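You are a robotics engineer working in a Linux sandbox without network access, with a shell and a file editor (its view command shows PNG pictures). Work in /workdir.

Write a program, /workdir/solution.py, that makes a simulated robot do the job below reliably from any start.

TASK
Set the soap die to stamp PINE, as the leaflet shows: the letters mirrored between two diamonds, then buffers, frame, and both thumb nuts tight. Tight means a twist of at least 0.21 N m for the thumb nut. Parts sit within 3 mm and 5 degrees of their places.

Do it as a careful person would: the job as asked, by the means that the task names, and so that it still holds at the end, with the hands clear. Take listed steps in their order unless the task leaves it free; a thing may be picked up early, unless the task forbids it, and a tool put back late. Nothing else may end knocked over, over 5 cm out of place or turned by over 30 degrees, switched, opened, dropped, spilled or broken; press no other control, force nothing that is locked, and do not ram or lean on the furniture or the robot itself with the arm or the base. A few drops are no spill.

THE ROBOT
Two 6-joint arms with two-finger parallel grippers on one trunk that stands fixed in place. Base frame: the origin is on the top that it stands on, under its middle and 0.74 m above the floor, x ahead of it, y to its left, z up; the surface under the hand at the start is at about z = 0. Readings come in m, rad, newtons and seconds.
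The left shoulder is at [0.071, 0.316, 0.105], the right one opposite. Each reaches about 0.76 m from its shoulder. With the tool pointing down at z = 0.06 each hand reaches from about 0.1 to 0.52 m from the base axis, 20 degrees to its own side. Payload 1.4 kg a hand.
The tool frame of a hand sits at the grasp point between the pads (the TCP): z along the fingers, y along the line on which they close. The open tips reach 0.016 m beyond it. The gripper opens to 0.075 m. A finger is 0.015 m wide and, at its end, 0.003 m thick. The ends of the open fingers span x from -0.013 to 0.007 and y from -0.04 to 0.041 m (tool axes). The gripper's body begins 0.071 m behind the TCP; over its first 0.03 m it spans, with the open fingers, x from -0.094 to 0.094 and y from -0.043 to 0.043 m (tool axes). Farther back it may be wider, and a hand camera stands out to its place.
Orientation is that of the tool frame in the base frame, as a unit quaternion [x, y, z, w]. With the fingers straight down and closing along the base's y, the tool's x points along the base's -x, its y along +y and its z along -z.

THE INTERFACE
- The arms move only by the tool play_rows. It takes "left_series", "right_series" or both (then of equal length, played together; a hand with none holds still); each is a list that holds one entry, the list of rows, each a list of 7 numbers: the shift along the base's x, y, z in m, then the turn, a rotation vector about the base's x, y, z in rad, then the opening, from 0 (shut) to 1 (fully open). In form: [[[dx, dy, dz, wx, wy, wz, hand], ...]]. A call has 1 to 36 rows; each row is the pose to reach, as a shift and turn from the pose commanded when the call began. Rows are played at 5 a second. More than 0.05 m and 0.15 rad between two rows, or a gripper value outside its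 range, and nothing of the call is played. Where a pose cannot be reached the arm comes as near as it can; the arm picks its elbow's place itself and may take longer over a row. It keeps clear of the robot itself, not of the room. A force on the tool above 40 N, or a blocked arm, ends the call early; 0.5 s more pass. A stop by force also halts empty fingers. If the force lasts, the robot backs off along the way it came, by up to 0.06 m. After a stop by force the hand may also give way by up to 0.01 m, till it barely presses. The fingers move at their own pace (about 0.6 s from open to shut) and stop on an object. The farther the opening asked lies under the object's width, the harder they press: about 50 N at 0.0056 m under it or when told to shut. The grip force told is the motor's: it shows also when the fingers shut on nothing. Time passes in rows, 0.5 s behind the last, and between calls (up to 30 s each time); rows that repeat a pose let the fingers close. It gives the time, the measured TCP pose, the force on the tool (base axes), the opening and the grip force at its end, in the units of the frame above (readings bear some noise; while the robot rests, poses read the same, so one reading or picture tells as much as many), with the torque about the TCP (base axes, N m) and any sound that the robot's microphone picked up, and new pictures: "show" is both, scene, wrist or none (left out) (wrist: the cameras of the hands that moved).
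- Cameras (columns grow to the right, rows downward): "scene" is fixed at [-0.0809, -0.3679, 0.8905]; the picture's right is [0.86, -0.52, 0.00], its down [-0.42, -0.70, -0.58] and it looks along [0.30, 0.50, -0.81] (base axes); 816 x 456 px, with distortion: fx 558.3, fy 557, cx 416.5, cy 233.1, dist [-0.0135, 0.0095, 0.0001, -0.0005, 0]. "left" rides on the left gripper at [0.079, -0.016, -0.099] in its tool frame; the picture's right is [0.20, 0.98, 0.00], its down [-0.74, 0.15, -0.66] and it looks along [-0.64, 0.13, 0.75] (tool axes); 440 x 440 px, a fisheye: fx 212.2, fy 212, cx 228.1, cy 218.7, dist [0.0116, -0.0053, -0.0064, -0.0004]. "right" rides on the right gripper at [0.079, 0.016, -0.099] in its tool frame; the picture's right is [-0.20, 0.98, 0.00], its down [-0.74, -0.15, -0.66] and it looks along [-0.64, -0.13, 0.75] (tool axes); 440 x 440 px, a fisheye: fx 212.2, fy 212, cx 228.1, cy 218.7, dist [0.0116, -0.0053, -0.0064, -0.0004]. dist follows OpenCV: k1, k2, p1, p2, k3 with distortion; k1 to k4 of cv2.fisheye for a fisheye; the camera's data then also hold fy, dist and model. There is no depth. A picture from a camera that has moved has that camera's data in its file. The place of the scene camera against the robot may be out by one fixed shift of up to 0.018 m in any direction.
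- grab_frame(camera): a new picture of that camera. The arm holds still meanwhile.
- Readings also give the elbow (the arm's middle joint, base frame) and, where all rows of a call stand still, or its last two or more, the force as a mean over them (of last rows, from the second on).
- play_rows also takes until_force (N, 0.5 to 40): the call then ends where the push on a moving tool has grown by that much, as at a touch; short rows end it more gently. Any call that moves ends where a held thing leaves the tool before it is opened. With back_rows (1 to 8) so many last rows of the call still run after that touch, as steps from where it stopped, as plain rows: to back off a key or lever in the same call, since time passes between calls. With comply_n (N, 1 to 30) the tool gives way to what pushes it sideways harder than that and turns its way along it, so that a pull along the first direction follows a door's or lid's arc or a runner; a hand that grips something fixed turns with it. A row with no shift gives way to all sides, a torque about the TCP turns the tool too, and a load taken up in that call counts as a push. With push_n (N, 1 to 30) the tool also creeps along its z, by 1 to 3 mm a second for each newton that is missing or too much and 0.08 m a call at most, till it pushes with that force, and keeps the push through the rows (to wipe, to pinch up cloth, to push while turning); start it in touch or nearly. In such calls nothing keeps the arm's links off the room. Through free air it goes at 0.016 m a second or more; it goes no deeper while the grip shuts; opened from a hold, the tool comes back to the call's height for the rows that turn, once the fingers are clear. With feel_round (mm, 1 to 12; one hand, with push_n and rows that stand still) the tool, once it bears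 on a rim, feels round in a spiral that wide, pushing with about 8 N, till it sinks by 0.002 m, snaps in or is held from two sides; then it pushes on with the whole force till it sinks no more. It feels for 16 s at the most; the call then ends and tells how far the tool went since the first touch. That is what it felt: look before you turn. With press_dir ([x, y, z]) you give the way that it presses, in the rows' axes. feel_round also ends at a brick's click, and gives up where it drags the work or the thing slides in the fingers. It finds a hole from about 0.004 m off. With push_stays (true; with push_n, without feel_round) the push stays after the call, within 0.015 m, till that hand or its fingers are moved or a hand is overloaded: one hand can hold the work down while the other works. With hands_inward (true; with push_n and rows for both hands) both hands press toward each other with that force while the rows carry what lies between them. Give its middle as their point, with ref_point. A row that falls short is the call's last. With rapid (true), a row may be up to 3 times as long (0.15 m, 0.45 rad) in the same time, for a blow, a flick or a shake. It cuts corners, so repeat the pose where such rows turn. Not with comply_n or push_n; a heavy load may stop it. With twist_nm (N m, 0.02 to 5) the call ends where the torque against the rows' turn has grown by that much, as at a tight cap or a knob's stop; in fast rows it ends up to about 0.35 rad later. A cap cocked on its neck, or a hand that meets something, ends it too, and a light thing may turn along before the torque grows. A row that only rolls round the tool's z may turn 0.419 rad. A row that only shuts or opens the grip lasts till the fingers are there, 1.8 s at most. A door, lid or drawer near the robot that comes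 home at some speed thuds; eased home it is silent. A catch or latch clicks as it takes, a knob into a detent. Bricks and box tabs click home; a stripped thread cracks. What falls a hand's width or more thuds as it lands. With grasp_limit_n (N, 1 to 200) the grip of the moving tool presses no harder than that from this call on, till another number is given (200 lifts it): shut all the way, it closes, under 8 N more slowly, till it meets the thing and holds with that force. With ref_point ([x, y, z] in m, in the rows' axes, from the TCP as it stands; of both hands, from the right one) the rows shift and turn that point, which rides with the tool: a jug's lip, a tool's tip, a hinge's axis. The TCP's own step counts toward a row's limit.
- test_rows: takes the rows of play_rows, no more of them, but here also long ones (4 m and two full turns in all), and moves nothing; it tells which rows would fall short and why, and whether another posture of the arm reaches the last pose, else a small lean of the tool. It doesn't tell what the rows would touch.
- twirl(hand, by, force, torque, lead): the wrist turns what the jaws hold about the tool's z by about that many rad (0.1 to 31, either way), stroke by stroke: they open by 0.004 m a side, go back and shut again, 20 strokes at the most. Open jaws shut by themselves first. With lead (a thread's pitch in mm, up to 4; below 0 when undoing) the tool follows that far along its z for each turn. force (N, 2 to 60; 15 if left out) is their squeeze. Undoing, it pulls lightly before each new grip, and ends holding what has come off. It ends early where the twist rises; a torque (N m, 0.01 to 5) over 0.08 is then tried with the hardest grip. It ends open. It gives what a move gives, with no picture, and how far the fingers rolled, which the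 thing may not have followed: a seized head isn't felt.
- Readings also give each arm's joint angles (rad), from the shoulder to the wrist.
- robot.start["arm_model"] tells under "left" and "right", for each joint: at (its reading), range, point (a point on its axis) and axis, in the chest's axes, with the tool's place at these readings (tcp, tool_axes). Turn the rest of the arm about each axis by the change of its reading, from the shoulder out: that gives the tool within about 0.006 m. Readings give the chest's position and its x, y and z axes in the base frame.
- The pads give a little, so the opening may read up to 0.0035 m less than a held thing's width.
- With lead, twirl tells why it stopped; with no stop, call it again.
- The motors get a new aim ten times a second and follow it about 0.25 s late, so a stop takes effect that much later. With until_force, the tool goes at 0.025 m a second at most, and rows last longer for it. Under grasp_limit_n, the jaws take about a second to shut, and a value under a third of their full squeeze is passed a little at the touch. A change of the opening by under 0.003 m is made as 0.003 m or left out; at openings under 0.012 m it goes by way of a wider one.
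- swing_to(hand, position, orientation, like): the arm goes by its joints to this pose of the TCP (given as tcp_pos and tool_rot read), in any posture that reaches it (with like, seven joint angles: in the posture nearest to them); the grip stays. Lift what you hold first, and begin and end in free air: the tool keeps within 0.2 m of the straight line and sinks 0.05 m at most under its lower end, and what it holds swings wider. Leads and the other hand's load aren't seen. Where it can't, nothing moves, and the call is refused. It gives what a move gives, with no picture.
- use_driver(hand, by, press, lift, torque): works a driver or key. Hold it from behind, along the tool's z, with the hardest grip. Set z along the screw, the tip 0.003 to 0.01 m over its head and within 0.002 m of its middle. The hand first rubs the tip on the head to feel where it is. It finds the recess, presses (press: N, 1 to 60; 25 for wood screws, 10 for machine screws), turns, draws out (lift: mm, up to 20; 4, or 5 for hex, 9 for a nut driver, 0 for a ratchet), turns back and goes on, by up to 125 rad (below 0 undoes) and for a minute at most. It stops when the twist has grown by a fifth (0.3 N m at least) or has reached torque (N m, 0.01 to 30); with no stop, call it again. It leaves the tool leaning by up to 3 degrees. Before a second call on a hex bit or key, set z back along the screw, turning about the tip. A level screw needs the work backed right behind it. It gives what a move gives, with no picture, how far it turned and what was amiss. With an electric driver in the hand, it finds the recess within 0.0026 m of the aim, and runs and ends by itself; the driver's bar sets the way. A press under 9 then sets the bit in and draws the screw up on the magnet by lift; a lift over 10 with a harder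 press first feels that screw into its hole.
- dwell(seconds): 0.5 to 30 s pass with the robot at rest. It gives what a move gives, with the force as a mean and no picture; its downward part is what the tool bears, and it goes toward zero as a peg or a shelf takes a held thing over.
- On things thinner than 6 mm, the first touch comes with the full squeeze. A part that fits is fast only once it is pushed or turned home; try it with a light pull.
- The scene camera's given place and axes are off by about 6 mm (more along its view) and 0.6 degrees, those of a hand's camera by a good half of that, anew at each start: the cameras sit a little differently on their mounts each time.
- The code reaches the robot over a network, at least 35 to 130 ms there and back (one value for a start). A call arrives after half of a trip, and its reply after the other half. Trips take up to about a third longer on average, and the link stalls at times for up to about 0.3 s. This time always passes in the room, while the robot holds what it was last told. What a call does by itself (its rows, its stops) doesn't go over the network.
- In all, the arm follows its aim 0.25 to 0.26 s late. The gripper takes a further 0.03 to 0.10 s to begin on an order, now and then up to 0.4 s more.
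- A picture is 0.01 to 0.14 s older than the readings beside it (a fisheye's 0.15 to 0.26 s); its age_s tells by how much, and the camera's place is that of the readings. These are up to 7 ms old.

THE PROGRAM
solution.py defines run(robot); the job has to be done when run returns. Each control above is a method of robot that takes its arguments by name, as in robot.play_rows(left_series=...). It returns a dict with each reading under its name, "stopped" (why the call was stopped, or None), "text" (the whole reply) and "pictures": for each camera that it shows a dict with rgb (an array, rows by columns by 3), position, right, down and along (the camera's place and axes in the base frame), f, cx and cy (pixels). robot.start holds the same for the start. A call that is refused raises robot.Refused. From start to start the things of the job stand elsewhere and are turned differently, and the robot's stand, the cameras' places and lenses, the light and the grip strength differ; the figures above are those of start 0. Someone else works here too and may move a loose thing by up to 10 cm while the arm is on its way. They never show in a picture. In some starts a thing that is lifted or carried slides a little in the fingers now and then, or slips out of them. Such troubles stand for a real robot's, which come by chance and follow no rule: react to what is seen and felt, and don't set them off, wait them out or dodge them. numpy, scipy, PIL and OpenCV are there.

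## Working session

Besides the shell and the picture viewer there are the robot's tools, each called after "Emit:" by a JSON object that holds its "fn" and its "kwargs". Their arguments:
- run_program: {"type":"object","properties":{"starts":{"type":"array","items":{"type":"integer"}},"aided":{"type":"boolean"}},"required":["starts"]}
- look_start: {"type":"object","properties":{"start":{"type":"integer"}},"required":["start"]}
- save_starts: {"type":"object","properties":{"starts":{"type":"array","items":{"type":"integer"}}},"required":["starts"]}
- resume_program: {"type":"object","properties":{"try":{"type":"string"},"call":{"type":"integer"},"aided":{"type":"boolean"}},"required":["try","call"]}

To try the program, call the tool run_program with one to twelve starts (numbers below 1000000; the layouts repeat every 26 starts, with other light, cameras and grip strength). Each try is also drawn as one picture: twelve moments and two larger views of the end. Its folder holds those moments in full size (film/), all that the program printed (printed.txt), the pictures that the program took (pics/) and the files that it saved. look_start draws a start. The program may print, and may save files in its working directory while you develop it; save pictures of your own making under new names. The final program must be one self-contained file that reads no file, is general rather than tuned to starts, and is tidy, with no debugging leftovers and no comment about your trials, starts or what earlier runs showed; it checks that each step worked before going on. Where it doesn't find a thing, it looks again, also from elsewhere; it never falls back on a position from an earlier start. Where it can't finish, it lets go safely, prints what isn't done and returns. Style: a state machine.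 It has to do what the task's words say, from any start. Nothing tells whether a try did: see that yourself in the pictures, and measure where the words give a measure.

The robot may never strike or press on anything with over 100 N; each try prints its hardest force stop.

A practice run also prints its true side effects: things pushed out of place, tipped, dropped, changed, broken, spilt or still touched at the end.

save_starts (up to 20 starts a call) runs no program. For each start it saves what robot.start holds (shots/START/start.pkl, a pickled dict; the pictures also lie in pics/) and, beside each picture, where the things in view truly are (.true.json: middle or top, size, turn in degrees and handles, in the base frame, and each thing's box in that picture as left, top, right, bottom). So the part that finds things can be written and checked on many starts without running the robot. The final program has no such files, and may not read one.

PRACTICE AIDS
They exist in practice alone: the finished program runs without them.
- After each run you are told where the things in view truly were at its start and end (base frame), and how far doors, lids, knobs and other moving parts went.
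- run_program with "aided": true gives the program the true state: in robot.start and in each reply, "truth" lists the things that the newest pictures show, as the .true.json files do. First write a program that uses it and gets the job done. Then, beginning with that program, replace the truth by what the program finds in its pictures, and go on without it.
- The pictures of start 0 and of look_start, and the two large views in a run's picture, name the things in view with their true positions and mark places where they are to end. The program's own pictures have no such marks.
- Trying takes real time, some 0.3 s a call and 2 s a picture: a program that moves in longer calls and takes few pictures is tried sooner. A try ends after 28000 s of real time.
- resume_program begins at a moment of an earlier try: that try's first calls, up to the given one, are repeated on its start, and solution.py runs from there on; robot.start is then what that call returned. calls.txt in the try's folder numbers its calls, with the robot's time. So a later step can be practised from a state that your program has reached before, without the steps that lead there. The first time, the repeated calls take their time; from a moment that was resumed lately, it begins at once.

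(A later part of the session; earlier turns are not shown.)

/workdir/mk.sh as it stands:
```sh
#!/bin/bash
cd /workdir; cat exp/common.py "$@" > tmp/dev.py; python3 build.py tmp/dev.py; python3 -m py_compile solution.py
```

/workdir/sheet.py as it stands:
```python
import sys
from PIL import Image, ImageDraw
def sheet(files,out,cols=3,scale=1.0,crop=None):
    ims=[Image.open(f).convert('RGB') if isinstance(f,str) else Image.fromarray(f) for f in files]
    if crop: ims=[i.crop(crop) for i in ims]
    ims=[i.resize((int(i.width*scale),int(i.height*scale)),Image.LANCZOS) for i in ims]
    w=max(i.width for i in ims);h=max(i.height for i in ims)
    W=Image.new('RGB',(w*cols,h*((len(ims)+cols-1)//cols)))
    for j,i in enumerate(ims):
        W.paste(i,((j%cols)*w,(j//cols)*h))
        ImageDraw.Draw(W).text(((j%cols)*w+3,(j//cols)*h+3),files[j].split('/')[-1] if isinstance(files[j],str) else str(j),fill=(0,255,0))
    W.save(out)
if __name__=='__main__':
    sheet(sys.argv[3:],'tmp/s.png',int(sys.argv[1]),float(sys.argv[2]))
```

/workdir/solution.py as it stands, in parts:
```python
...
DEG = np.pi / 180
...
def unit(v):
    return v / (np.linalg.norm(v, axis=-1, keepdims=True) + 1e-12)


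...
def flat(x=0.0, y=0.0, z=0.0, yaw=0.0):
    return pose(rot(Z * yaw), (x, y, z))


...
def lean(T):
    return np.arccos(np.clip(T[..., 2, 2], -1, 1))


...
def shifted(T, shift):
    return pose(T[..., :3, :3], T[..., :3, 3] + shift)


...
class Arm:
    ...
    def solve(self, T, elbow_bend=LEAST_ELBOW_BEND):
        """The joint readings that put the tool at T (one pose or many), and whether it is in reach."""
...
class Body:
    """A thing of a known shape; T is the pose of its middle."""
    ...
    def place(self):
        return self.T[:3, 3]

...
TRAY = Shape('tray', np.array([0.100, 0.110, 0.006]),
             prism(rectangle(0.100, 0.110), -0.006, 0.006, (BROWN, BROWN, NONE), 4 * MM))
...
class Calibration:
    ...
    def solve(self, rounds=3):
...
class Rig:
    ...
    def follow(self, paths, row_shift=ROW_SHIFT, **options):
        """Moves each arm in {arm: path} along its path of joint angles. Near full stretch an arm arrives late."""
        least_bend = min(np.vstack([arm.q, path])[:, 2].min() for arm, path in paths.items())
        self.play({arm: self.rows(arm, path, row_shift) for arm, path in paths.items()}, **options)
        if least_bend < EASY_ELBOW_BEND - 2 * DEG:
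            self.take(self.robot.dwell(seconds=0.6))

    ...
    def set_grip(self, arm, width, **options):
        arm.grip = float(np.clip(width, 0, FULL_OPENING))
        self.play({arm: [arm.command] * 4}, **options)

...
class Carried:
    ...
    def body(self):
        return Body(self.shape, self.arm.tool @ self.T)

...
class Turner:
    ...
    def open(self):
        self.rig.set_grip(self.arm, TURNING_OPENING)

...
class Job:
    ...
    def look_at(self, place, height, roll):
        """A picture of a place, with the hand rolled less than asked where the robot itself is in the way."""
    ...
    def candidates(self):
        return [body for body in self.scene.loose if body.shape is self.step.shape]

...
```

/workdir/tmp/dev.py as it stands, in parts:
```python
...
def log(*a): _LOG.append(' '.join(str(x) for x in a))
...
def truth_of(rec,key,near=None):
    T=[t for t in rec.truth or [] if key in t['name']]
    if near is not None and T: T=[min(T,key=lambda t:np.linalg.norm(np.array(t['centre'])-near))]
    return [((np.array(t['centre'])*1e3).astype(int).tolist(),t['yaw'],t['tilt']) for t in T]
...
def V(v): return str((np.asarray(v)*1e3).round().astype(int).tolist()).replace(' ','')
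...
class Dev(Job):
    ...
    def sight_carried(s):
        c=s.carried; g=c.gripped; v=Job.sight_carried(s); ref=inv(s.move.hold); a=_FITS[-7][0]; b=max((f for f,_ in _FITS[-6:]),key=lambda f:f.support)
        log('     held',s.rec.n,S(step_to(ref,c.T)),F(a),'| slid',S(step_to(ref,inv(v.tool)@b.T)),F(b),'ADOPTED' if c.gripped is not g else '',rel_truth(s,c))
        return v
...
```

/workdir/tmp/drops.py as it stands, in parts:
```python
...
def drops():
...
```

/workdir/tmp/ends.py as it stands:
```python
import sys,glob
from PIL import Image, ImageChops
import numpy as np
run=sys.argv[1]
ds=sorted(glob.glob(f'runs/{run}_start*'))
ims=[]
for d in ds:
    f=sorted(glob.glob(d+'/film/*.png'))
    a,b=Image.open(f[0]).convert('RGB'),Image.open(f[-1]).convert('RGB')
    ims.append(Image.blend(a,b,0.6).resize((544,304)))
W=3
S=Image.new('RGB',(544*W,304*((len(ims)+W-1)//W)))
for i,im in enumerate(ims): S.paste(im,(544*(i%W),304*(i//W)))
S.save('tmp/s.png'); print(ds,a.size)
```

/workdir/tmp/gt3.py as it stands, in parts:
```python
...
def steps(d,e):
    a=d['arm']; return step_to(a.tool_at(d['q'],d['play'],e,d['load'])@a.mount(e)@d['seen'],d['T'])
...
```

Emit:
{"fn": "run_program", "kwargs": {"starts": [128,129,130,131,132,133,134,135,136,137,138,139]}}

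```text
start 128: the program ran to its end; ended at 1359 s after 891 calls; force stops 0; side effects: none; picture: runs/036_start128/film.png
truly, at the start (base frame, m): letter n type block middle [0.19, 0.476, 0.019], turned -67.0 degrees; diamond type block middle [0.209, 0.423, 0.019], turned -72.0 degrees; letter p type block middle [0.228, 0.371, 0.019], turned 108.0 degrees; letter e type block middle [0.267, 0.445, 0.019], turned -74.0 degrees; letter i type block middle [0.287, 0.392, 0.019], turned -69.0 degrees; diamond type block middle [0.345, 0.413, 0.019], turned -66.0 degrees; die frame middle [0.372, -0.195, 0.017], turned -101.0 degrees; rubber buffer middle [0.26, -0.063, 0.014], turned -90.0 degrees; rubber buffer middle [0.26, -0.119, 0.014], turned -90.0 degrees; thumb nut middle [0.245, -0.211, 0.016], turned 71.0 degrees; thumb nut middle [0.182, -0.157, 0.008], turned 77.0 degrees; frame rest middle [0.372, -0.195, 0.007], turned -101.0 degrees; letter l type block middle [0.248, 0.497, 0.019], turned -68.0 degrees; letter t type block middle [0.306, 0.519, 0.019], turned 111.0 degrees; type tray middle [0.267, 0.445, 0.006], turned -70.0 degrees; letter h type block middle [0.326, 0.466, 0.019], turned -73.0 degrees
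truly, at the end (base frame, m): letter n type block middle [0.32, 0.163, 0.026], turned -89.0 degrees; letter p type block middle [0.32, 0.111, 0.026], turned -90.0 degrees; letter e type block middle [0.32, 0.189, 0.026], turned -90.0 degrees; letter i type block middle [0.32, 0.137, 0.026], turned -90.0 degrees; diamond type block middle [0.32, 0.215, 0.026], turned -89.0 degrees; die frame middle [0.32, 0.151, 0.035], turned -90.0 degrees; thumb nut middle [0.32, 0.25, 0.046], turned 161.0 degrees; type tray middle [0.267, 0.445, 0.006], turned -70.0 degrees; letter l type block middle [0.248, 0.497, 0.019], turned -68.0 degrees; letter h type block middle [0.326, 0.466, 0.019], turned -73.0 degrees; letter t type block middle [0.306, 0.519, 0.019], turned 111.0 degrees; frame rest middle [0.372, -0.195, 0.007], turned -101.0 degrees; peg board middle [0.26, -0.147, 0.008], turned -90.0 degrees; herb soap bar middle [0.65, -0.37, 0.018], turned -82.0 degrees
The die is set; the thumb nuts are tightened with 0.35 and 0.36 N m.

start 129: the program ran to its end; ended at 1277 s after 881 calls; force stops 0; side effects: none; picture: runs/036_start129/film.png
truly, at the start (base frame, m): letter n type block middle [0.207, 0.103, 0.019], turned -121.0 degrees; diamond type block middle [0.176, 0.057, 0.019], turned -126.0 degrees; letter p type block middle [0.145, 0.01, 0.019], turned 54.0 degrees; letter e type block middle [0.228, 0.022, 0.019], turned -128.0 degrees; letter i type block middle [0.197, -0.024, 0.019], turned -123.0 degrees; diamond type block middle [0.248, -0.059, 0.019], turned -120.0 degrees; die frame middle [0.435, -0.559, 0.017], turned -89.0 degrees; rubber buffer middle [0.221, -0.432, 0.014], turned -121.0 degrees; rubber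 buffer middle [0.192, -0.48, 0.014], turned -121.0 degrees; thumb nut middle [0.163, -0.528, 0.016], turned -121.0 degrees; thumb nut middle [0.134, -0.576, 0.016], turned -121.0 degrees; soap die leaflet middle [0.571, -0.165, 0.133], turned -92.0 degrees; tall cup middle [0.67, 0.3, 0.048], turned -90.0 degrees; letter l type block middle [0.259, 0.069, 0.019], turned -122.0 degrees; frame rest middle [0.435, -0.559, 0.007], turned -89.0 degrees; letter t type block middle [0.31, 0.035, 0.019], turned 57.0 degrees
truly, at the end (base frame, m): letter n type block middle [0.32, -0.237, 0.026], turned -90.0 degrees; diamond type block middle [0.32, -0.315, 0.026], turned -90.0 degrees; letter p type block middle [0.32, -0.289, 0.026], turned -90.0 degrees; letter e type block middle [0.32, -0.211, 0.026], turned -90.0 degrees; letter i type block middle [0.32, -0.263, 0.026], turned -90.0 degrees; diamond type block middle [0.32, -0.185, 0.026], turned -90.0 degrees; die frame middle [0.32, -0.251, 0.035], turned -90.0 degrees; rubber buffer middle [0.32, -0.15, 0.026], turned -21.0 degrees; thumb nut middle [0.32, -0.15, 0.046], turned 8.0 degrees; thumb nut middle [0.32, -0.35, 0.046], turned -55.0 degrees; peg board middle [0.177, -0.503, 0.008], turned -121.0 degrees; frame rest middle [0.435, -0.559, 0.007], turned -89.0 degrees; letter l type block middle [0.259, 0.069, 0.019], turned -122.0 degrees; letter t type block middle [0.31, 0.035, 0.019], turned 57.0 degrees; type tray middle [0.228, 0.022, 0.006], turned -124.0 degrees; soap die leaflet middle [0.571, -0.165, 0.133], turned -92.0 degrees
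The die is set; the thumb nuts are tightened with 0.33 and 0.33 N m.

start 130: the program ran to its end; ended at 1332 s after 908 calls; force stops 0; side effects: none; picture: runs/036_start130/film.png
truly, at the start (base frame, m): letter n type block middle [0.224, 0.458, 0.019], turned -64.0 degrees; diamond type block middle [0.246, 0.406, 0.019], turned -69.0 degrees; letter p type block middle [0.268, 0.355, 0.019], turned 111.0 degrees; letter e type block middle [0.303, 0.431, 0.019], turned -71.0 degrees; letter i type block middle [0.325, 0.379, 0.019], turned -66.0 degrees; diamond type block middle [0.382, 0.404, 0.019], turned -63.0 degrees; die frame middle [0.366, -0.193, 0.017], turned -81.0 degrees; rubber buffer middle [0.256, -0.008, 0.011], turned 4.0 degrees; rubber buffer middle [0.227, -0.092, 0.014], turned -123.0 degrees; thumb nut middle [0.196, -0.139, 0.016], turned -123.0 degrees; thumb nut middle [0.166, -0.186, 0.016], turned -123.0 degrees; letter l type block middle [0.281, 0.482, 0.019], turned -65.0 degrees; frame rest middle [0.366, -0.193, 0.007], turned -81.0 degrees; letter t type block middle [0.338, 0.507, 0.019], turned 114.0 degrees; type tray middle [0.303, 0.431, 0.006], turned -67.0 degrees; letter h type block middle [0.36, 0.455, 0.019], turned -70.0 degrees
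truly, at the end (base frame, m): letter n type block middle [0.32, 0.163, 0.026], turned -89.0 degrees; diamond type block middle [0.32, 0.085, 0.026], turned -90.0 degrees; letter p type block middle [0.32, 0.111, 0.026], turned -90.0 degrees; letter e type block middle [0.32, 0.189, 0.026], turned -91.0 degrees; letter i type block middle [0.32, 0.137, 0.026], turned -91.0 degrees; diamond type block middle [0.32, 0.215, 0.026], turned -90.0 degrees; die frame middle [0.32, 0.15, 0.035], turned -90.0 degrees; thumb nut middle [0.32, 0.25, 0.046], turned 179.0 degrees; thumb nut middle [0.32, 0.05, 0.046], turned -23.0 degrees; type tray middle [0.303, 0.431, 0.006], turned -67.0 degrees; letter l type block middle [0.281, 0.482, 0.019], turned -65.0 degrees; letter h type block middle [0.36, 0.455, 0.019], turned -70.0 degrees; letter t type block middle [0.338, 0.507, 0.019], turned 114.0 degrees; frame rest middle [0.367, -0.193, 0.007], turned -81.0 degrees; peg board middle [0.212, -0.115, 0.008], turned -123.0 degrees; herb soap bar middle [0.65, -0.37, 0.018], turned -82.0 degrees
The die is set; the thumb nuts are tightened with 0.34 and 0.38 N m.

start 131: the program ran to its end; ended at 1277 s after 892 calls; force stops 0; side effects: none; picture: runs/036_start131/film.png
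truly, at the start (base frame, m): letter n type block middle [0.196, 0.075, 0.019], turned -99.0 degrees; diamond type block middle [0.185, 0.02, 0.019], turned -104.0 degrees; letter p type block middle [0.173, -0.035, 0.019], turned 76.0 degrees; letter e type block middle [0.246, 0.007, 0.019], turned -106.0 degrees; letter i type block middle [0.234, -0.048, 0.019], turned -101.0 degrees; diamond type block middle [0.295, -0.061, 0.019], turned -98.0 degrees; die frame middle [0.237, -0.646, 0.017], turned -100.0 degrees; rubber buffer middle [0.002, -0.502, 0.014], turned -65.0 degrees; rubber buffer middle [0.026, -0.553, 0.014], turned -65.0 degrees; thumb nut middle [0.05, -0.603, 0.016], turned -65.0 degrees; thumb nut middle [0.074, -0.654, 0.016], turned -65.0 degrees; soap die leaflet middle [0.474, -0.398, 0.133], turned -101.0 degrees; tall cup middle [0.57, 0.25, 0.048], turned -90.0 degrees; letter h type block middle [0.306, -0.006, 0.019], turned -105.0 degrees; letter t type block middle [0.318, 0.049, 0.019], turned 79.0 degrees; type tray middle [0.246, 0.007, 0.006], turned -102.0 degrees
truly, at the end (base frame, m): letter n type block middle [0.22, -0.287, 0.026], turned -90.0 degrees; diamond type block middle [0.22, -0.365, 0.026], turned -90.0 degrees; letter p type block middle [0.22, -0.339, 0.026], turned -91.0 degrees; letter e type block middle [0.22, -0.261, 0.026], turned -90.0 degrees; letter i type block middle [0.22, -0.313, 0.026], turned -90.0 degrees; diamond type block middle [0.22, -0.235, 0.026], turned -90.0 degrees; die frame middle [0.219, -0.299, 0.035], turned -90.0 degrees; thumb nut middle [0.22, -0.2, 0.046], turned 85.0 degrees; thumb nut middle [0.22, -0.4, 0.046], turned -44.0 degrees; soap die leaflet middle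 [0.474, -0.398, 0.133], turned -101.0 degrees; frame rest middle [0.237, -0.646, 0.007], turned -100.0 degrees; peg board middle [0.038, -0.578, 0.008], turned -65.0 degrees; letter l type block middle [0.257, 0.062, 0.019], turned -100.0 degrees; tall cup middle [0.57, 0.25, 0.048], turned -90.0 degrees; letter t type block middle [0.318, 0.049, 0.019], turned 79.0 degrees; type tray middle [0.246, 0.007, 0.006], turned -102.0 degrees
E in pocket 2: stopped in row 7 (right hand): the held thing left the tool; the commanded pose is now the measured one
The die is set; the thumb nuts are tightened with 0.39 and 0.42 N m.

start 132: the program ran to its end; ended at 1357 s after 901 calls; force stops 0; side effects: none; picture: runs/036_start132/film.png
truly, at the start (base frame, m): letter n type block middle [0.17, 0.067, 0.019], turned -64.0 degrees; diamond type block middle [0.192, 0.015, 0.019], turned -69.0 degrees; letter p type block middle [0.213, -0.037, 0.019], turned 111.0 degrees; letter e type block middle [0.249, 0.039, 0.019], turned -71.0 degrees; letter i type block middle [0.27, -0.013, 0.019], turned -66.0 degrees; diamond type block middle [0.328, 0.011, 0.019], turned -63.0 degrees; die frame middle [0.465, -0.567, 0.017], turned -66.0 degrees; rubber buffer middle [0.192, -0.339, 0.006], turned 7.0 degrees; rubber buffer middle [0.175, -0.569, 0.014], turned -75.0 degrees; thumb nut middle [0.189, -0.623, 0.016], turned -75.0 degrees; thumb nut middle [0.204, -0.677, 0.016], turned -75.0 degrees; letter t type block middle [0.284, 0.114, 0.019], turned 114.0 degrees; soap die leaflet middle [0.622, -0.202, 0.133], turned -96.0 degrees; letter h type block middle [0.306, 0.063, 0.019], turned -70.0 degrees; tall cup middle [0.67, 0.3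, 0.048], turned -90.0 degrees; letter l type block middle [0.227, 0.09, 0.019], turned -65.0 degrees
truly, at the end (base frame, m): letter n type block middle [0.32, -0.237, 0.026], turned -90.0 degrees; diamond type block middle [0.32, -0.315, 0.026], turned -90.0 degrees; letter p type block middle [0.32, -0.289, 0.026], turned -90.0 degrees; letter e type block middle [0.32, -0.211, 0.026], turned -90.0 degrees; letter i type block middle [0.32, -0.263, 0.026], turned -90.0 degrees; diamond type block middle [0.32, -0.185, 0.026], turned -90.0 degrees; die frame middle [0.32, -0.25, 0.035], turned -90.0 degrees; rubber buffer middle [0.32, -0.15, 0.026], turned 125.0 degrees; thumb nut middle [0.32, -0.15, 0.046], turned 62.0 degrees; thumb nut middle [0.32, -0.35, 0.046], turned -51.0 degrees; peg board middle [0.181, -0.596, 0.008], turned -75.0 degrees; frame rest middle [0.465, -0.567, 0.007], turned -66.0 degrees; letter t type block middle [0.284, 0.114, 0.019], turned 114.0 degrees; letter l type block middle [0.227, 0.09, 0.019], turned -65.0 degrees; letter h type block middle [0.306, 0.063, 0.019], turned -70.0 degrees; type tray middle [0.249, 0.039, 0.006], turned -67.0 degrees
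The die is set; the thumb nuts are tightened with 0.37 and 0.37 N m.

start 133: the program ran to its end; ended at 1567 s after 1033 calls; force stops 0; side effects: none; picture: runs/036_start133/film.png
truly, at the start (base frame, m): letter n type block middle [0.28, 0.147, 0.019], turned -91.0 degrees; diamond type block middle [0.275, 0.091, 0.019], turned -96.0 degrees; letter p type block middle [0.271, 0.036, 0.019], turned 84.0 degrees; letter e type block middle [0.337, 0.087, 0.019], turned -98.0 degrees; letter i type block middle [0.333, 0.031, 0.019], turned -93.0 degrees; diamond type block middle [0.395, 0.026, 0.019], turned -90.0 degrees; die frame middle [0.375, -0.605, 0.017], turned -74.0 degrees; rubber buffer middle [0.231, -0.451, 0.014], turned -87.0 degrees; rubber buffer middle [0.234, -0.507, 0.014], turned -87.0 degrees; thumb nut middle [0.237, -0.563, 0.016], turned -87.0 degrees; thumb nut middle [0.24, -0.619, 0.016], turned -87.0 degrees; peg board middle [0.236, -0.535, 0.008], turned -87.0 degrees; letter t type block middle [0.403, 0.138, 0.019], turned 87.0 degrees; letter l type block middle [0.341, 0.143, 0.019], turned -92.0 degrees; letter h type block middle [0.399, 0.082, 0.019], turned -97.0 degrees; type tray middle [0.337, 0.087, 0.006], turned -94.0 degrees
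truly, at the end (base frame, m): letter n type block middle [0.32, -0.237, 0.026], turned -91.0 degrees; diamond type block middle [0.32, -0.315, 0.026], turned -90.0 degrees; letter p type block middle [0.32, -0.289, 0.026], turned -90.0 degrees; letter e type block middle [0.32, -0.211, 0.026], turned -90.0 degrees; letter i type block middle [0.32, -0.263, 0.026], turned -90.0 degrees; diamond type block middle [0.32, -0.185, 0.026], turned -90.0 degrees; die frame middle [0.32, -0.249, 0.035], turned -90.0 degrees; thumb nut middle [0.32, -0.15, 0.046], turned 63.0 degrees; thumb nut middle [0.32, -0.35, 0.046], turned -72.0 degrees; peg board middle [0.237, -0.534, 0.008], turned -87.0 degrees; frame rest middle [0.376, -0.605, 0.007], turned -74.0 degrees; letter l type block middle [0.341, 0.143, 0.019], turned -92.0 degrees; type tray middle [0.337, 0.087, 0.006], turned -94.0 degrees; soap die leaflet middle [0.604, -0.361, 0.133], turned -80.0 degrees; letter h type block middle [0.399, 0.082, 0.019], turned -97.0 degrees; tall cup middle [0.67, 0.3, 0.048], turned -90.0 degrees
N in pocket 3: stopped in row 6 (left hand): the held thing left the tool; the commanded pose is now the measured one
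N in pocket 3: stopped in row 7 (left hand): the held thing left the tool; the commanded pose is now the measured one
The die is set; the thumb nuts are tightened with 0.36 and 0.34 N m.

start 134: the program ran to its end; ended at 1462 s after 946 calls; force stops 0; side effects: none; picture: runs/036_start134/film.png
truly, at the start (base frame, m): letter n type block middle [0.19, 0.527, 0.019], turned -95.0 degrees; diamond type block middle [0.182, 0.472, 0.019], turned -100.0 degrees; letter p type block middle [0.175, 0.416, 0.019], turned 80.0 degrees; letter e type block middle [0.244, 0.463, 0.019], turned -102.0 degrees; letter i type block middle [0.236, 0.408, 0.019], turned -97.0 degrees; diamond type block middle [0.298, 0.4, 0.019], turned -94.0 degrees; die frame middle [0.415, -0.173, 0.017], turned -125.0 degrees; rubber buffer middle [0.123, -0.017, 0.014], turned -111.0 degrees; rubber buffer middle [0.147, -0.076, 0.014], turned -86.0 degrees; thumb nut middle [0.151, -0.131, 0.016], turned -86.0 degrees; letter l type block middle [0.251, 0.519, 0.019], turned -96.0 degrees; type tray middle [0.244, 0.463, 0.006], turned -98.0 degrees; frame rest middle [0.415, -0.173, 0.007], turned -125.0 degrees; letter t type block middle [0.313, 0.511, 0.019], turned 83.0 degrees; letter h type block middle [0.305, 0.455, 0.019], turned -101.0 degrees; herb soap bar middle [0.65, -0.37, 0.018], turned -82.0 degrees
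truly, at the end (base frame, m): letter n type block middle [0.32, 0.163, 0.026], turned -90.0 degrees; diamond type block middle [0.32, 0.085, 0.026], turned -90.0 degrees; letter p type block middle [0.32, 0.111, 0.026], turned -90.0 degrees; letter e type block middle [0.32, 0.189, 0.026], turned -90.0 degrees; letter i type block middle [0.32, 0.137, 0.026], turned -90.0 degrees; diamond type block middle [0.32, 0.215, 0.026], turned -89.0 degrees; die frame middle [0.32, 0.149, 0.035], turned -90.0 degrees; thumb nut middle [0.32, 0.25, 0.046], turned -53.0 degrees; thumb nut middle [0.32, 0.05, 0.046], turned 1.0 degrees; letter h type block middle [0.305, 0.455, 0.019], turned -101.0 degrees; type tray middle [0.244, 0.463, 0.006], turned -98.0 degrees; letter l type block middle [0.251, 0.519, 0.019], turned -96.0 degrees; letter t type block middle [0.313, 0.511, 0.019], turned 83.0 degrees; frame rest middle [0.415, -0.173, 0.007], turned -125.0 degrees; peg board middle [0.149, -0.103, 0.008], turned -86.0 degrees; soap die leaflet middle [0.532, 0.202, 0.133], turned -106.0 degrees
The die is set; the thumb nuts are tightened with 0.38 and 0.37 N m.

start 135: the program ran to its end; ended at 1357 s after 919 calls; force stops 0; side effects: none; picture: runs/036_start135/film.png
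truly, at the start (base frame, m): letter n type block middle [0.196, 0.653, 0.019], turned -122.0 degrees; diamond type block middle [0.164, 0.607, 0.019], turned -127.0 degrees; letter p type block middle [0.132, 0.561, 0.019], turned 53.0 degrees; letter e type block middle [0.215, 0.571, 0.019], turned -129.0 degrees; letter i type block middle [0.183, 0.525, 0.019], turned -124.0 degrees; diamond type block middle [0.234, 0.49, 0.019], turned -121.0 degrees; die frame middle [0.447, -0.058, 0.017], turned -86.0 degrees; rubber buffer middle [0.228, 0.002, 0.014], turned -74.0 degrees; rubber buffer middle [0.243, -0.052, 0.014], turned -74.0 degrees; thumb nut middle [0.259, -0.106, 0.016], turned -74.0 degrees; thumb nut middle [0.266, -0.182, 0.016], turned 110.0 degrees; frame rest middle [0.447, -0.058, 0.007], turned -86.0 degrees; herb soap bar middle [0.65, -0.27, 0.018], turned -82.0 degrees; soap die leaflet middle [0.621, 0.112, 0.133], turned -93.0 degrees; peg board middle [0.251, -0.079, 0.008], turned -74.0 degrees; letter h type block middle [0.266, 0.536, 0.019], turned -128.0 degrees
truly, at the end (base frame, m): letter n type block middle [0.32, 0.263, 0.026], turned -90.0 degrees; diamond type block middle [0.32, 0.185, 0.026], turned -89.0 degrees; letter p type block middle [0.32, 0.211, 0.026], turned -90.0 degrees; letter e type block middle [0.32, 0.289, 0.026], turned -90.0 degrees; letter i type block middle [0.32, 0.237, 0.026], turned -90.0 degrees; diamond type block middle [0.32, 0.315, 0.026], turned -90.0 degrees; die frame middle [0.32, 0.251, 0.035], turned -90.0 degrees; thumb nut middle [0.32, 0.35, 0.046], turned 71.0 degrees; thumb nut middle [0.32, 0.15, 0.046], turned 150.0 degrees; letter h type block middle [0.266, 0.536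, 0.019], turned -128.0 degrees; type tray middle [0.215, 0.571, 0.006], turned -125.0 degrees; letter t type block middle [0.298, 0.582, 0.019], turned 56.0 degrees; letter l type block middle [0.247, 0.617, 0.019], turned -123.0 degrees; peg board middle [0.251, -0.079, 0.008], turned -74.0 degrees; frame rest middle [0.448, -0.058, 0.007], turned -87.0 degrees; herb soap bar middle [0.65, -0.27, 0.018], turned -82.0 degrees
The die is set; the thumb nuts are tightened with 0.40 and 0.38 N m.

start 136: the program ran to its end; ended at 1403 s after 918 calls; force stops 0; side effects: none; picture: runs/036_start136/film.png
truly, at the start (base frame, m): letter n type block middle [0.161, 0.595, 0.019], turned -59.0 degrees; diamond type block middle [0.187, 0.545, 0.019], turned -64.0 degrees; letter p type block middle [0.214, 0.496, 0.019], turned 116.0 degrees; letter e type block middle [0.242, 0.575, 0.019], turned -66.0 degrees; letter i type block middle [0.269, 0.526, 0.019], turned -61.0 degrees; diamond type block middle [0.323, 0.555, 0.019], turned -58.0 degrees; die frame middle [0.362, -0.063, 0.017], turned -91.0 degrees; rubber buffer middle [0.268, -0.016, 0.014], turned -104.0 degrees; rubber buffer middle [0.254, -0.071, 0.014], turned -104.0 degrees; thumb nut middle [0.221, -0.127, 0.016], turned 10.0 degrees; thumb nut middle [0.228, -0.18, 0.016], turned -104.0 degrees; soap die leaflet middle [0.569, 0.226, 0.133], turned -79.0 degrees; frame rest middle [0.362, -0.063, 0.007], turned -91.0 degrees; peg board middle [0.248, -0.098, 0.008], turned -104.0 degrees; herb soap bar middle [0.65, -0.27, 0.018], turned -82.0 degrees; herb soap bar middle [0.69, -0.17, 0.018], turned -95.0 degrees
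truly, at the end (base frame, m): letter n type block middle [0.32, 0.263, 0.026], turned -90.0 degrees; diamond type block middle [0.32, 0.185, 0.026], turned -90.0 degrees; letter p type block middle [0.32, 0.211, 0.026], turned -90.0 degrees; letter e type block middle [0.32, 0.289, 0.026], turned -90.0 degrees; letter i type block middle [0.32, 0.237, 0.026], turned -90.0 degrees; diamond type block middle [0.32, 0.315, 0.026], turned -90.0 degrees; die frame middle [0.32, 0.25, 0.035], turned -90.0 degrees; thumb nut middle [0.32, 0.35, 0.046], turned -160.0 degrees; thumb nut middle [0.32, 0.15, 0.046], turned 158.0 degrees; type tray middle [0.242, 0.575, 0.006], turned -62.0 degrees; letter h type block middle [0.296, 0.604, 0.019], turned -65.0 degrees; letter l type block middle [0.215, 0.624, 0.019], turned -60.0 degrees; letter t type block middle [0.27, 0.654, 0.019], turned 119.0 degrees; peg board middle [0.248, -0.097, 0.008], turned -104.0 degrees; soap die leaflet middle [0.569, 0.226, 0.133], turned -79.0 degrees; frame rest middle [0.362, -0.063, 0.007], turned -91.0 degrees
N in pocket 3: stopped in row 9 (left hand): the held thing left the tool; the commanded pose is now the measured one
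The die is set; the thumb nuts are tightened with 0.34 and 0.40 N m.

start 137: the program ran to its end; ended at 1331 s after 899 calls; force stops 0; side effects: none; picture: runs/036_start137/film.png
truly, at the start (base frame, m): letter n type block middle [0.2, 0.06, 0.019], turned -57.0 degrees; letter p type block middle [0.255, -0.038, 0.019], turned 118.0 degrees; letter e type block middle [0.281, 0.042, 0.019], turned -64.0 degrees; letter i type block middle [0.309, -0.007, 0.019], turned -59.0 degrees; diamond type block middle [0.363, 0.024, 0.019], turned -56.0 degrees; die frame middle [0.457, -0.587, 0.017], turned -105.0 degrees; rubber buffer middle [0.225, -0.505, 0.014], turned -130.0 degrees; rubber buffer middle [0.22, -0.555, 0.014], turned -112.0 degrees; thumb nut middle [0.18, -0.603, 0.016], turned 16.0 degrees; thumb nut middle [0.178, -0.659, 0.016], turned -112.0 degrees; letter t type block middle [0.307, 0.121, 0.019], turned 121.0 degrees; letter h type block middle [0.335, 0.072, 0.019], turned -63.0 degrees; soap die leaflet middle [0.62, -0.167, 0.133], turned -102.0 degrees; letter l type block middle [0.254, 0.09, 0.019], turned -58.0 degrees; tall cup middle [0.67, 0.3, 0.048], turned -90.0 degrees; type tray middle [0.281, 0.042, 0.006], turned -60.0 degrees
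truly, at the end (base frame, m): letter n type block middle [0.32, -0.237, 0.026], turned -90.0 degrees; diamond type block middle [0.32, -0.315, 0.026], turned -90.0 degrees; letter p type block middle [0.32, -0.289, 0.026], turned -90.0 degrees; letter e type block middle [0.32, -0.211, 0.026], turned -90.0 degrees; letter i type block middle [0.32, -0.263, 0.026], turned -90.0 degrees; diamond type block middle [0.32, -0.185, 0.026], turned -90.0 degrees; die frame middle [0.32, -0.249, 0.035], turned -90.0 degrees; rubber buffer middle [0.319, -0.35, 0.026], turned -109.0 degrees; thumb nut middle [0.32, -0.15, 0.046], turned 158.0 degrees; thumb nut middle [0.32, -0.35, 0.046], turned -100.0 degrees; peg board middle [0.207, -0.582, 0.008], turned -112.0 degrees; frame rest middle [0.455, -0.587, 0.007], turned -105.0 degrees; letter t type block middle [0.307, 0.121, 0.019], turned 121.0 degrees; letter l type block middle [0.254, 0.09, 0.019], turned -58.0 degrees; letter h type block middle [0.335, 0.072, 0.019], turned -63.0 degrees; type tray middle [0.281, 0.042, 0.006], turned -60.0 degrees
The die is set; the thumb nuts are tightened with 0.40 and 0.36 N m.

start 138: the program ran to its end; ended at 1402 s after 993 calls; force stops 0; side effects: none; picture: runs/036_start138/film.png
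truly, at the start (base frame, m): letter n type block middle [0.18, 0.033, 0.019], turned -78.0 degrees; diamond type block middle [0.189, -0.022, 0.019], turned -83.0 degrees; letter p type block middle [0.197, -0.078, 0.019], turned 97.0 degrees; letter e type block middle [0.25, -0.013, 0.019], turned -85.0 degrees; letter i type block middle [0.259, -0.068, 0.019], turned -80.0 degrees; diamond type block middle [0.32, -0.059, 0.019], turned -77.0 degrees; die frame middle [0.393, -0.58, 0.017], turned -54.0 degrees; rubber buffer middle [0.066, -0.491, 0.011], turned 80.0 degrees; rubber buffer middle [0.115, -0.566, 0.014], turned -68.0 degrees; thumb nut middle [0.136, -0.618, 0.016], turned -68.0 degrees; thumb nut middle [0.156, -0.69, 0.016], turned 28.0 degrees; soap die leaflet middle [0.522, -0.183, 0.133], turned -94.0 degrees; tall cup middle [0.62, 0.25, 0.048], turned -90.0 degrees; letter t type block middle [0.303, 0.052, 0.019], turned 100.0 degrees; frame rest middle [0.393, -0.58, 0.007], turned -54.0 degrees; letter l type block middle [0.242, 0.043, 0.019], turned -79.0 degrees
truly, at the end (base frame, m): letter n type block middle [0.27, -0.287, 0.026], turned 90.0 degrees; diamond type block middle [0.27, -0.365, 0.026], turned -90.0 degrees; letter p type block middle [0.27, -0.339, 0.026], turned -90.0 degrees; letter e type block middle [0.27, -0.261, 0.026], turned -90.0 degrees; letter i type block middle [0.27, -0.313, 0.026], turned -90.0 degrees; diamond type block middle [0.27, -0.235, 0.026], turned -90.0 degrees; die frame middle [0.27, -0.301, 0.035], turned -90.0 degrees; thumb nut middle [0.27, -0.2, 0.046], turned 80.0 degrees; thumb nut middle [0.27, -0.4, 0.046], turned 54.0 degrees; peg board middle [0.126, -0.592, 0.008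], turned -68.0 degrees; frame rest middle [0.392, -0.58, 0.007], turned -54.0 degrees; soap die leaflet middle [0.522, -0.183, 0.133], turned -94.0 degrees; letter t type block middle [0.303, 0.052, 0.019], turned 100.0 degrees; letter l type block middle [0.242, 0.043, 0.019], turned -79.0 degrees; type tray middle [0.25, -0.013, 0.006], turned -81.0 degrees; tall cup middle [0.62, 0.25, 0.048], turned -90.0 degrees
N in pocket 3: stopped in row 6 (right hand): the held thing left the tool; the commanded pose is now the measured one
diamond in pocket 6: the part is not where it was
The die is set; the thumb nuts are tightened with 0.33 and 0.40 N m.

start 139: the program ran to its end; ended at 1387 s after 947 calls; force stops 0; side effects: none; picture: runs/036_start139/film.png
truly, at the start (base frame, m): letter n type block middle [0.233, 0.503, 0.019], turned -78.0 degrees; diamond type block middle [0.242, 0.448, 0.019], turned -83.0 degrees; letter p type block middle [0.251, 0.392, 0.019], turned 97.0 degrees; letter e type block middle [0.303, 0.458, 0.019], turned -85.0 degrees; letter i type block middle [0.312, 0.403, 0.019], turned -80.0 degrees; diamond type block middle [0.374, 0.413, 0.019], turned -77.0 degrees; die frame middle [0.345, -0.223, 0.017], turned -107.0 degrees; rubber buffer middle [0.118, 0.019, 0.014], turned -52.0 degrees; rubber buffer middle [0.152, -0.026, 0.014], turned -52.0 degrees; thumb nut middle [0.179, -0.088, 0.016], turned -14.0 degrees; thumb nut middle [0.215, -0.127, 0.017], turned -160.0 degrees; frame rest middle [0.345, -0.223, 0.007], turned -107.0 degrees; letter l type block middle [0.294, 0.513, 0.019], turned -79.0 degrees; type tray middle [0.303, 0.458, 0.006], turned -81.0 degrees; letter t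 type block middle [0.355, 0.523, 0.019], turned 100.0 degrees; letter h type block middle [0.364, 0.468, 0.019], turned -84.0 degrees
truly, at the end (base frame, m): letter n type block middle [0.32, 0.163, 0.026], turned -89.0 degrees; diamond type block middle [0.32, 0.085, 0.026], turned -90.0 degrees; letter p type block middle [0.32, 0.111, 0.026], turned -90.0 degrees; letter e type block middle [0.32, 0.189, 0.026], turned -90.0 degrees; letter i type block middle [0.32, 0.137, 0.026], turned -90.0 degrees; diamond type block middle [0.32, 0.215, 0.026], turned -90.0 degrees; die frame middle [0.321, 0.15, 0.035], turned -90.0 degrees; thumb nut middle [0.32, 0.25, 0.046], turned 5.0 degrees; thumb nut middle [0.32, 0.05, 0.046], turned -102.0 degrees; type tray middle [0.303, 0.458, 0.006], turned -81.0 degrees; letter l type block middle [0.294, 0.513, 0.019], turned -79.0 degrees; letter h type block middle [0.364, 0.468, 0.019], turned -84.0 degrees; letter t type block middle [0.355, 0.523, 0.019], turned 100.0 degrees; frame rest middle [0.345, -0.223, 0.007], turned -107.0 degrees; peg board middle [0.17, -0.048, 0.008], turned -53.0 degrees; herb soap bar middle [0.65, -0.37, 0.018], turned -82.0 degrees
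The die is set; the thumb nuts are tightened with 0.39 and 0.35 N m.
```

```bash
cd /workdir && cmp solution.py tmp/solution_036.py
./py tmp/ends.py 036 && cp tmp/s.png tmp/s1.png && python3 - <<'EOF'
from sheet import sheet
from PIL import Image, ImageDraw
import os, numpy as np
ims=[]
for s in range(128,140):
    P=f'runs/036_start{s}/pics/'
    fs=sorted([f for f in os.listdir(P) if f.endswith('png')],key=lambda f:int(f.split('_')[0]))
    for f in (fs[-3],fs[-1]):
        im=Image.open(P+f).convert('RGB').crop((70,0,390,250)); ImageDraw.Draw(im).text((30,3),f'start {s}',fill=(255,0,255)); ims.append(np.array(im))
sheet(ims,'tmp/s.png',6,1.0)
EOF
```

```text
['runs/036_start128', 'runs/036_start129', 'runs/036_start130', 'runs/036_start131', 'runs/036_start132', 'runs/036_start133', 'runs/036_start134', 'runs/036_start135', 'runs/036_start136', 'runs/036_start137', 'runs/036_start138', 'runs/036_start139'] (640, 400)
```

View /workdir/tmp/s1.png

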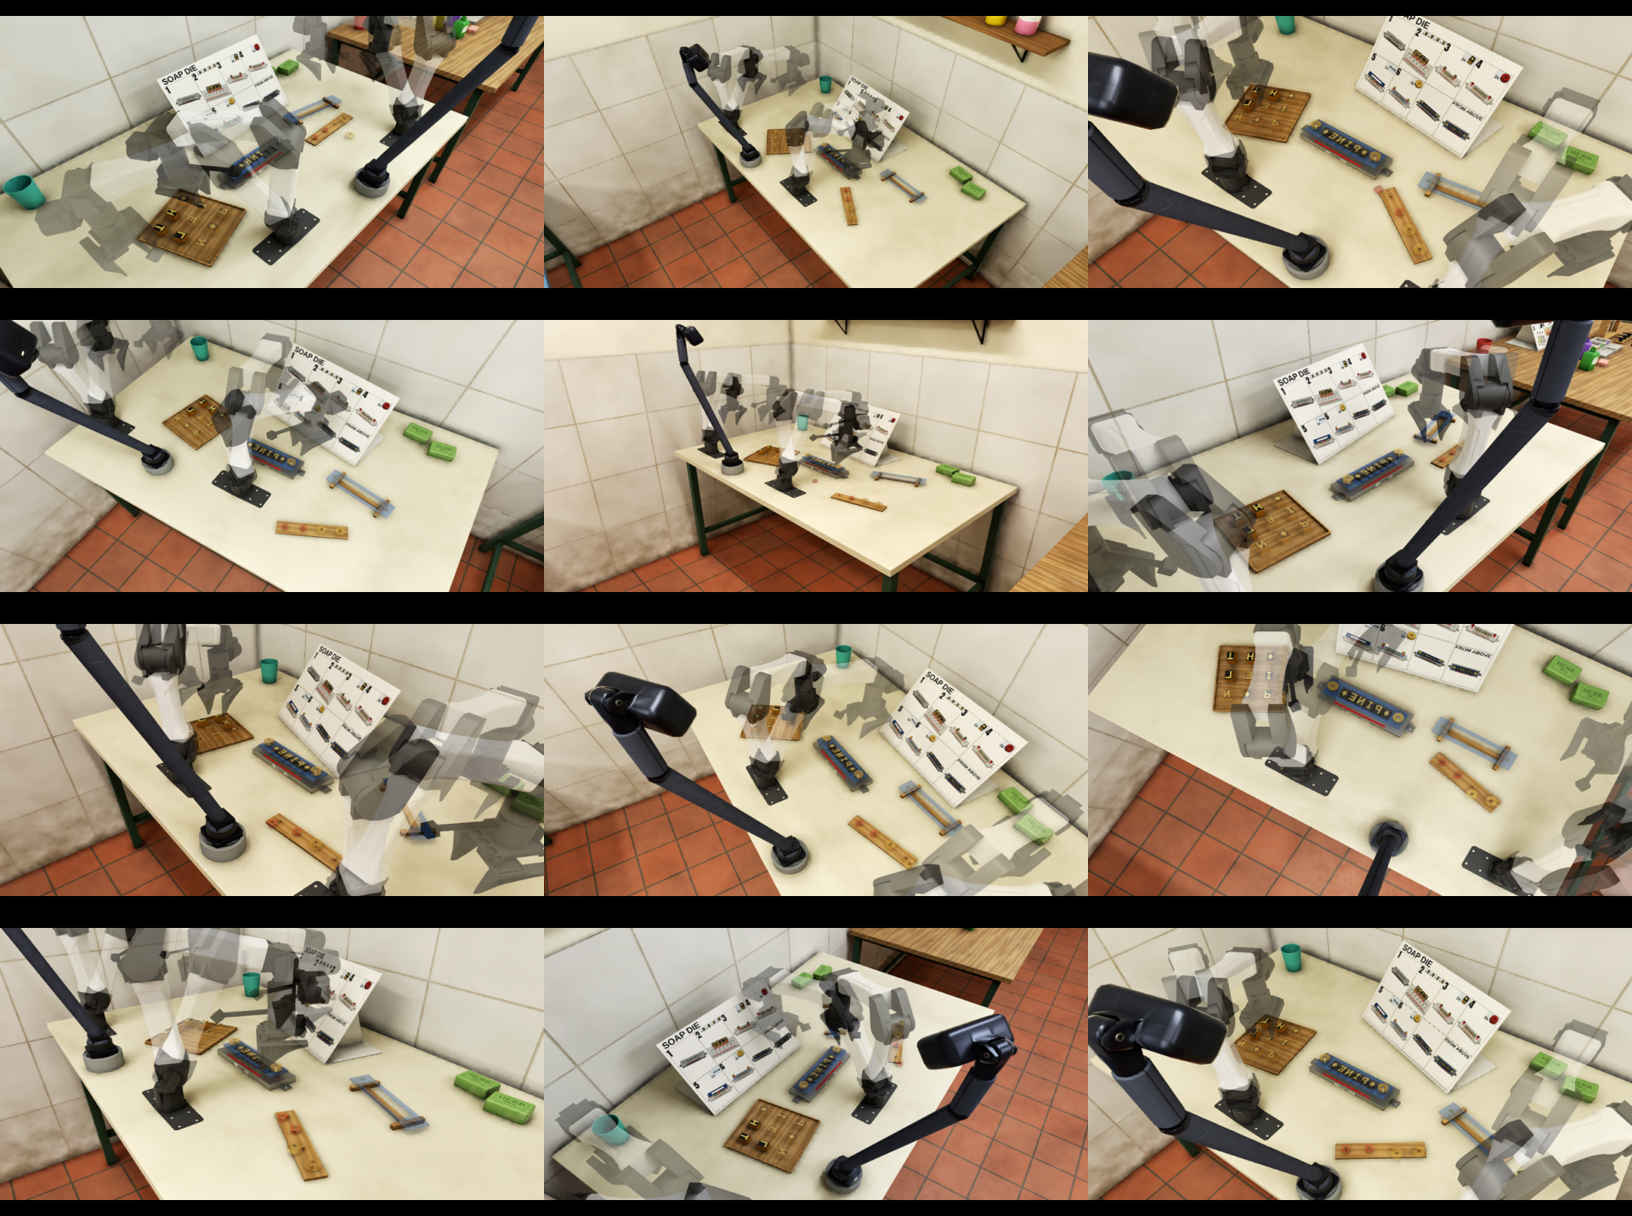

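View /workdir/tmp/s.png

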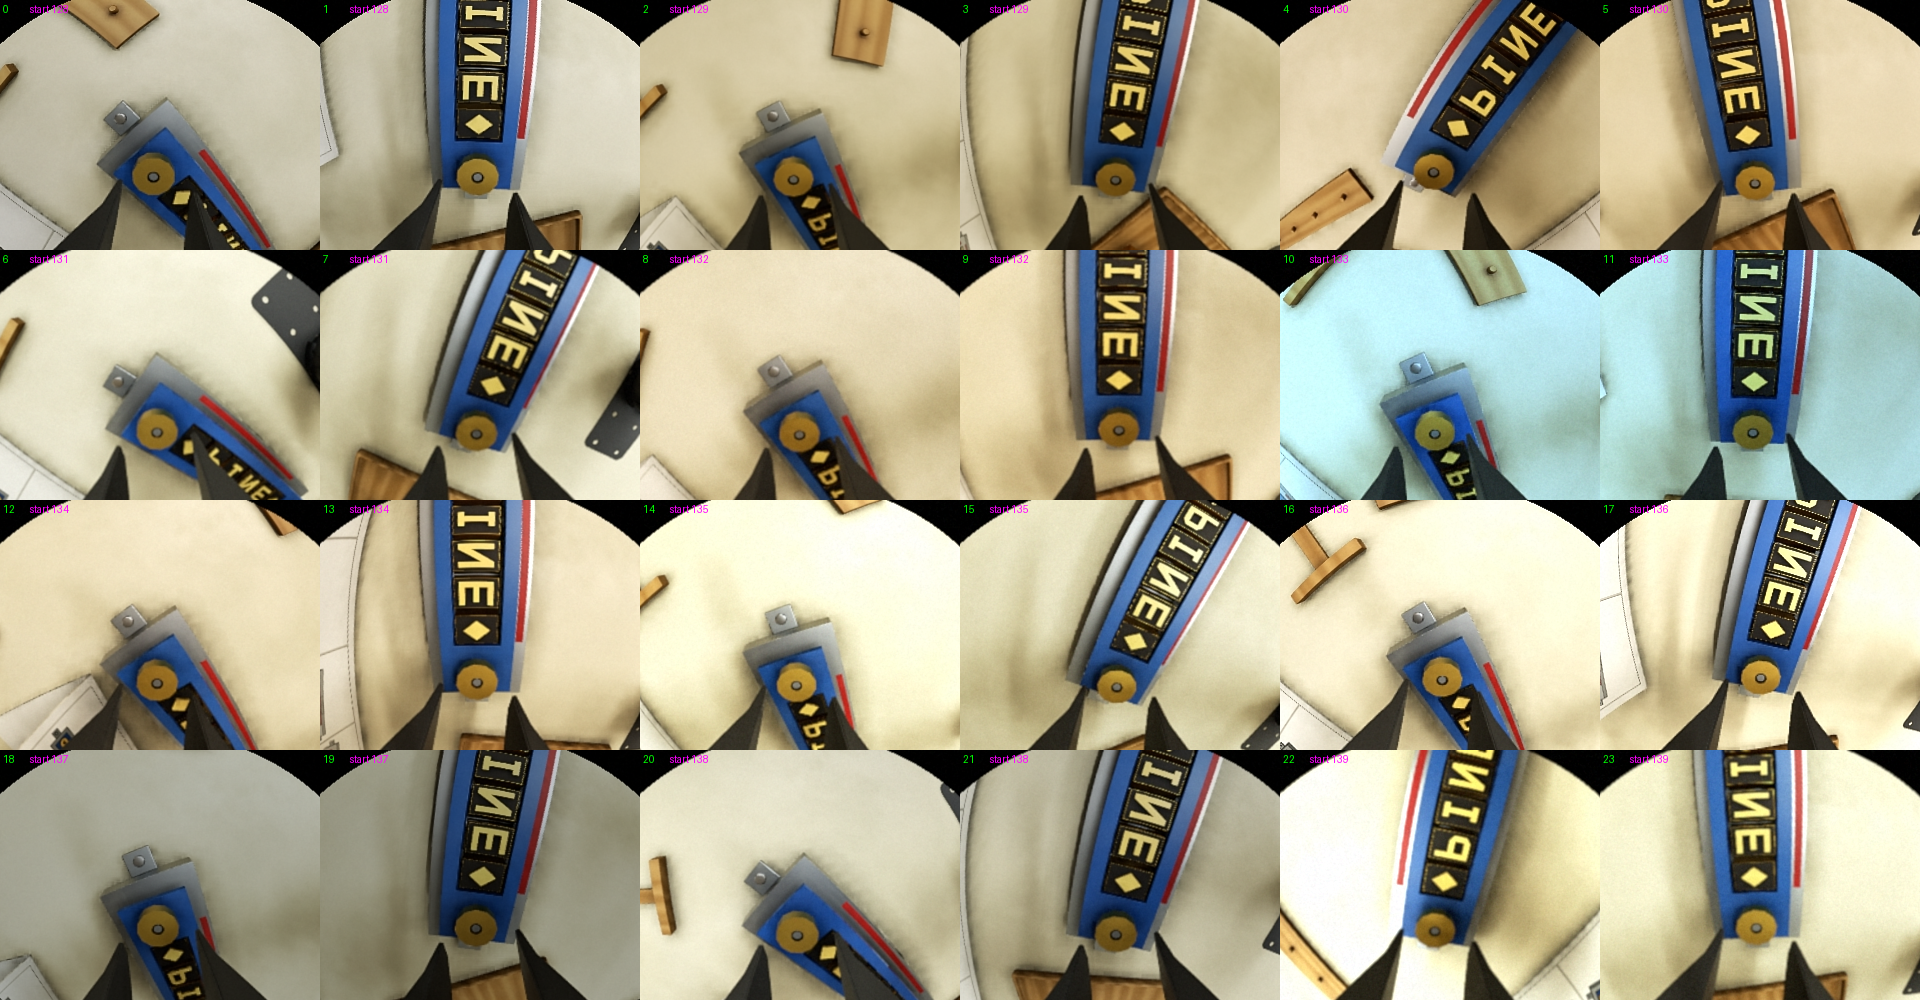

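```bash
cd /workdir && cat > exp/e26.py <<'EOF'
class Exp(Dev):
    """nuts and buffers only; each falls from the top of its lift, the first nut towards its twin"""
    def take_stock(s):
        nxt=Dev.take_stock(s); sc=s.scene; s.rng=np.random.default_rng(int(abs(sc.marks[TRAY].place[0])*1e6)+2)
        for k in (0,1,2,3,4,5,8): s.steps[k].body=Body(s.steps[k].shape,flat(z=-1))
        s.to_tighten=[]; s.drops={6:1,9:2,10:2}; s.fresh=True
        return nxt
    def carry(s):
        k=s.steps.index(s.step); c=s.carried
        if s.drops.get(k) and lean(c.body.T)<20*DEG:
            arm=c.arm; s.sight_carried(); s.step.tries=0; s.step.relays=0; s.step.wants_all_parts=True
            shift=np.r_[s.rng.normal(0,.009,2),0]; twin=s.candidates()
            if k==9 and s.drops[k]==2 and twin: way=(twin[0].place-c.body.place)*[1,1,0]; shift=.5*shift+unit(way)*min(np.linalg.norm(way)-.028,.05)
            s.drops[k]-=1
            q,ok=arm.solve(shifted(arm.tool,shift))
            if ok: s.rig.follow({arm:[q]})
            s.rig.set_grip(arm,c.width+.008); s.rig.robot.dwell(seconds=1); log('DROP',s.step.name,V(c.body.place))
        return Dev.carry(s)
    def finish(s):
        for st in s.steps[-2:]:
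            if st.body: s.look_at(st.body.place,.12,0); log('END',st.name,truth_of(s.rec,'nut',st.body.place))
        return Dev.finish(s)
EOF
./mk.sh exp/dev.py exp/e26.py && mv solution.py tmp/stress.py && echo "exec(compile(open('/workdir/tmp/stress.py').read(), 'stress.py', 'exec'))" > solution.py
```

```text
(no output)
```

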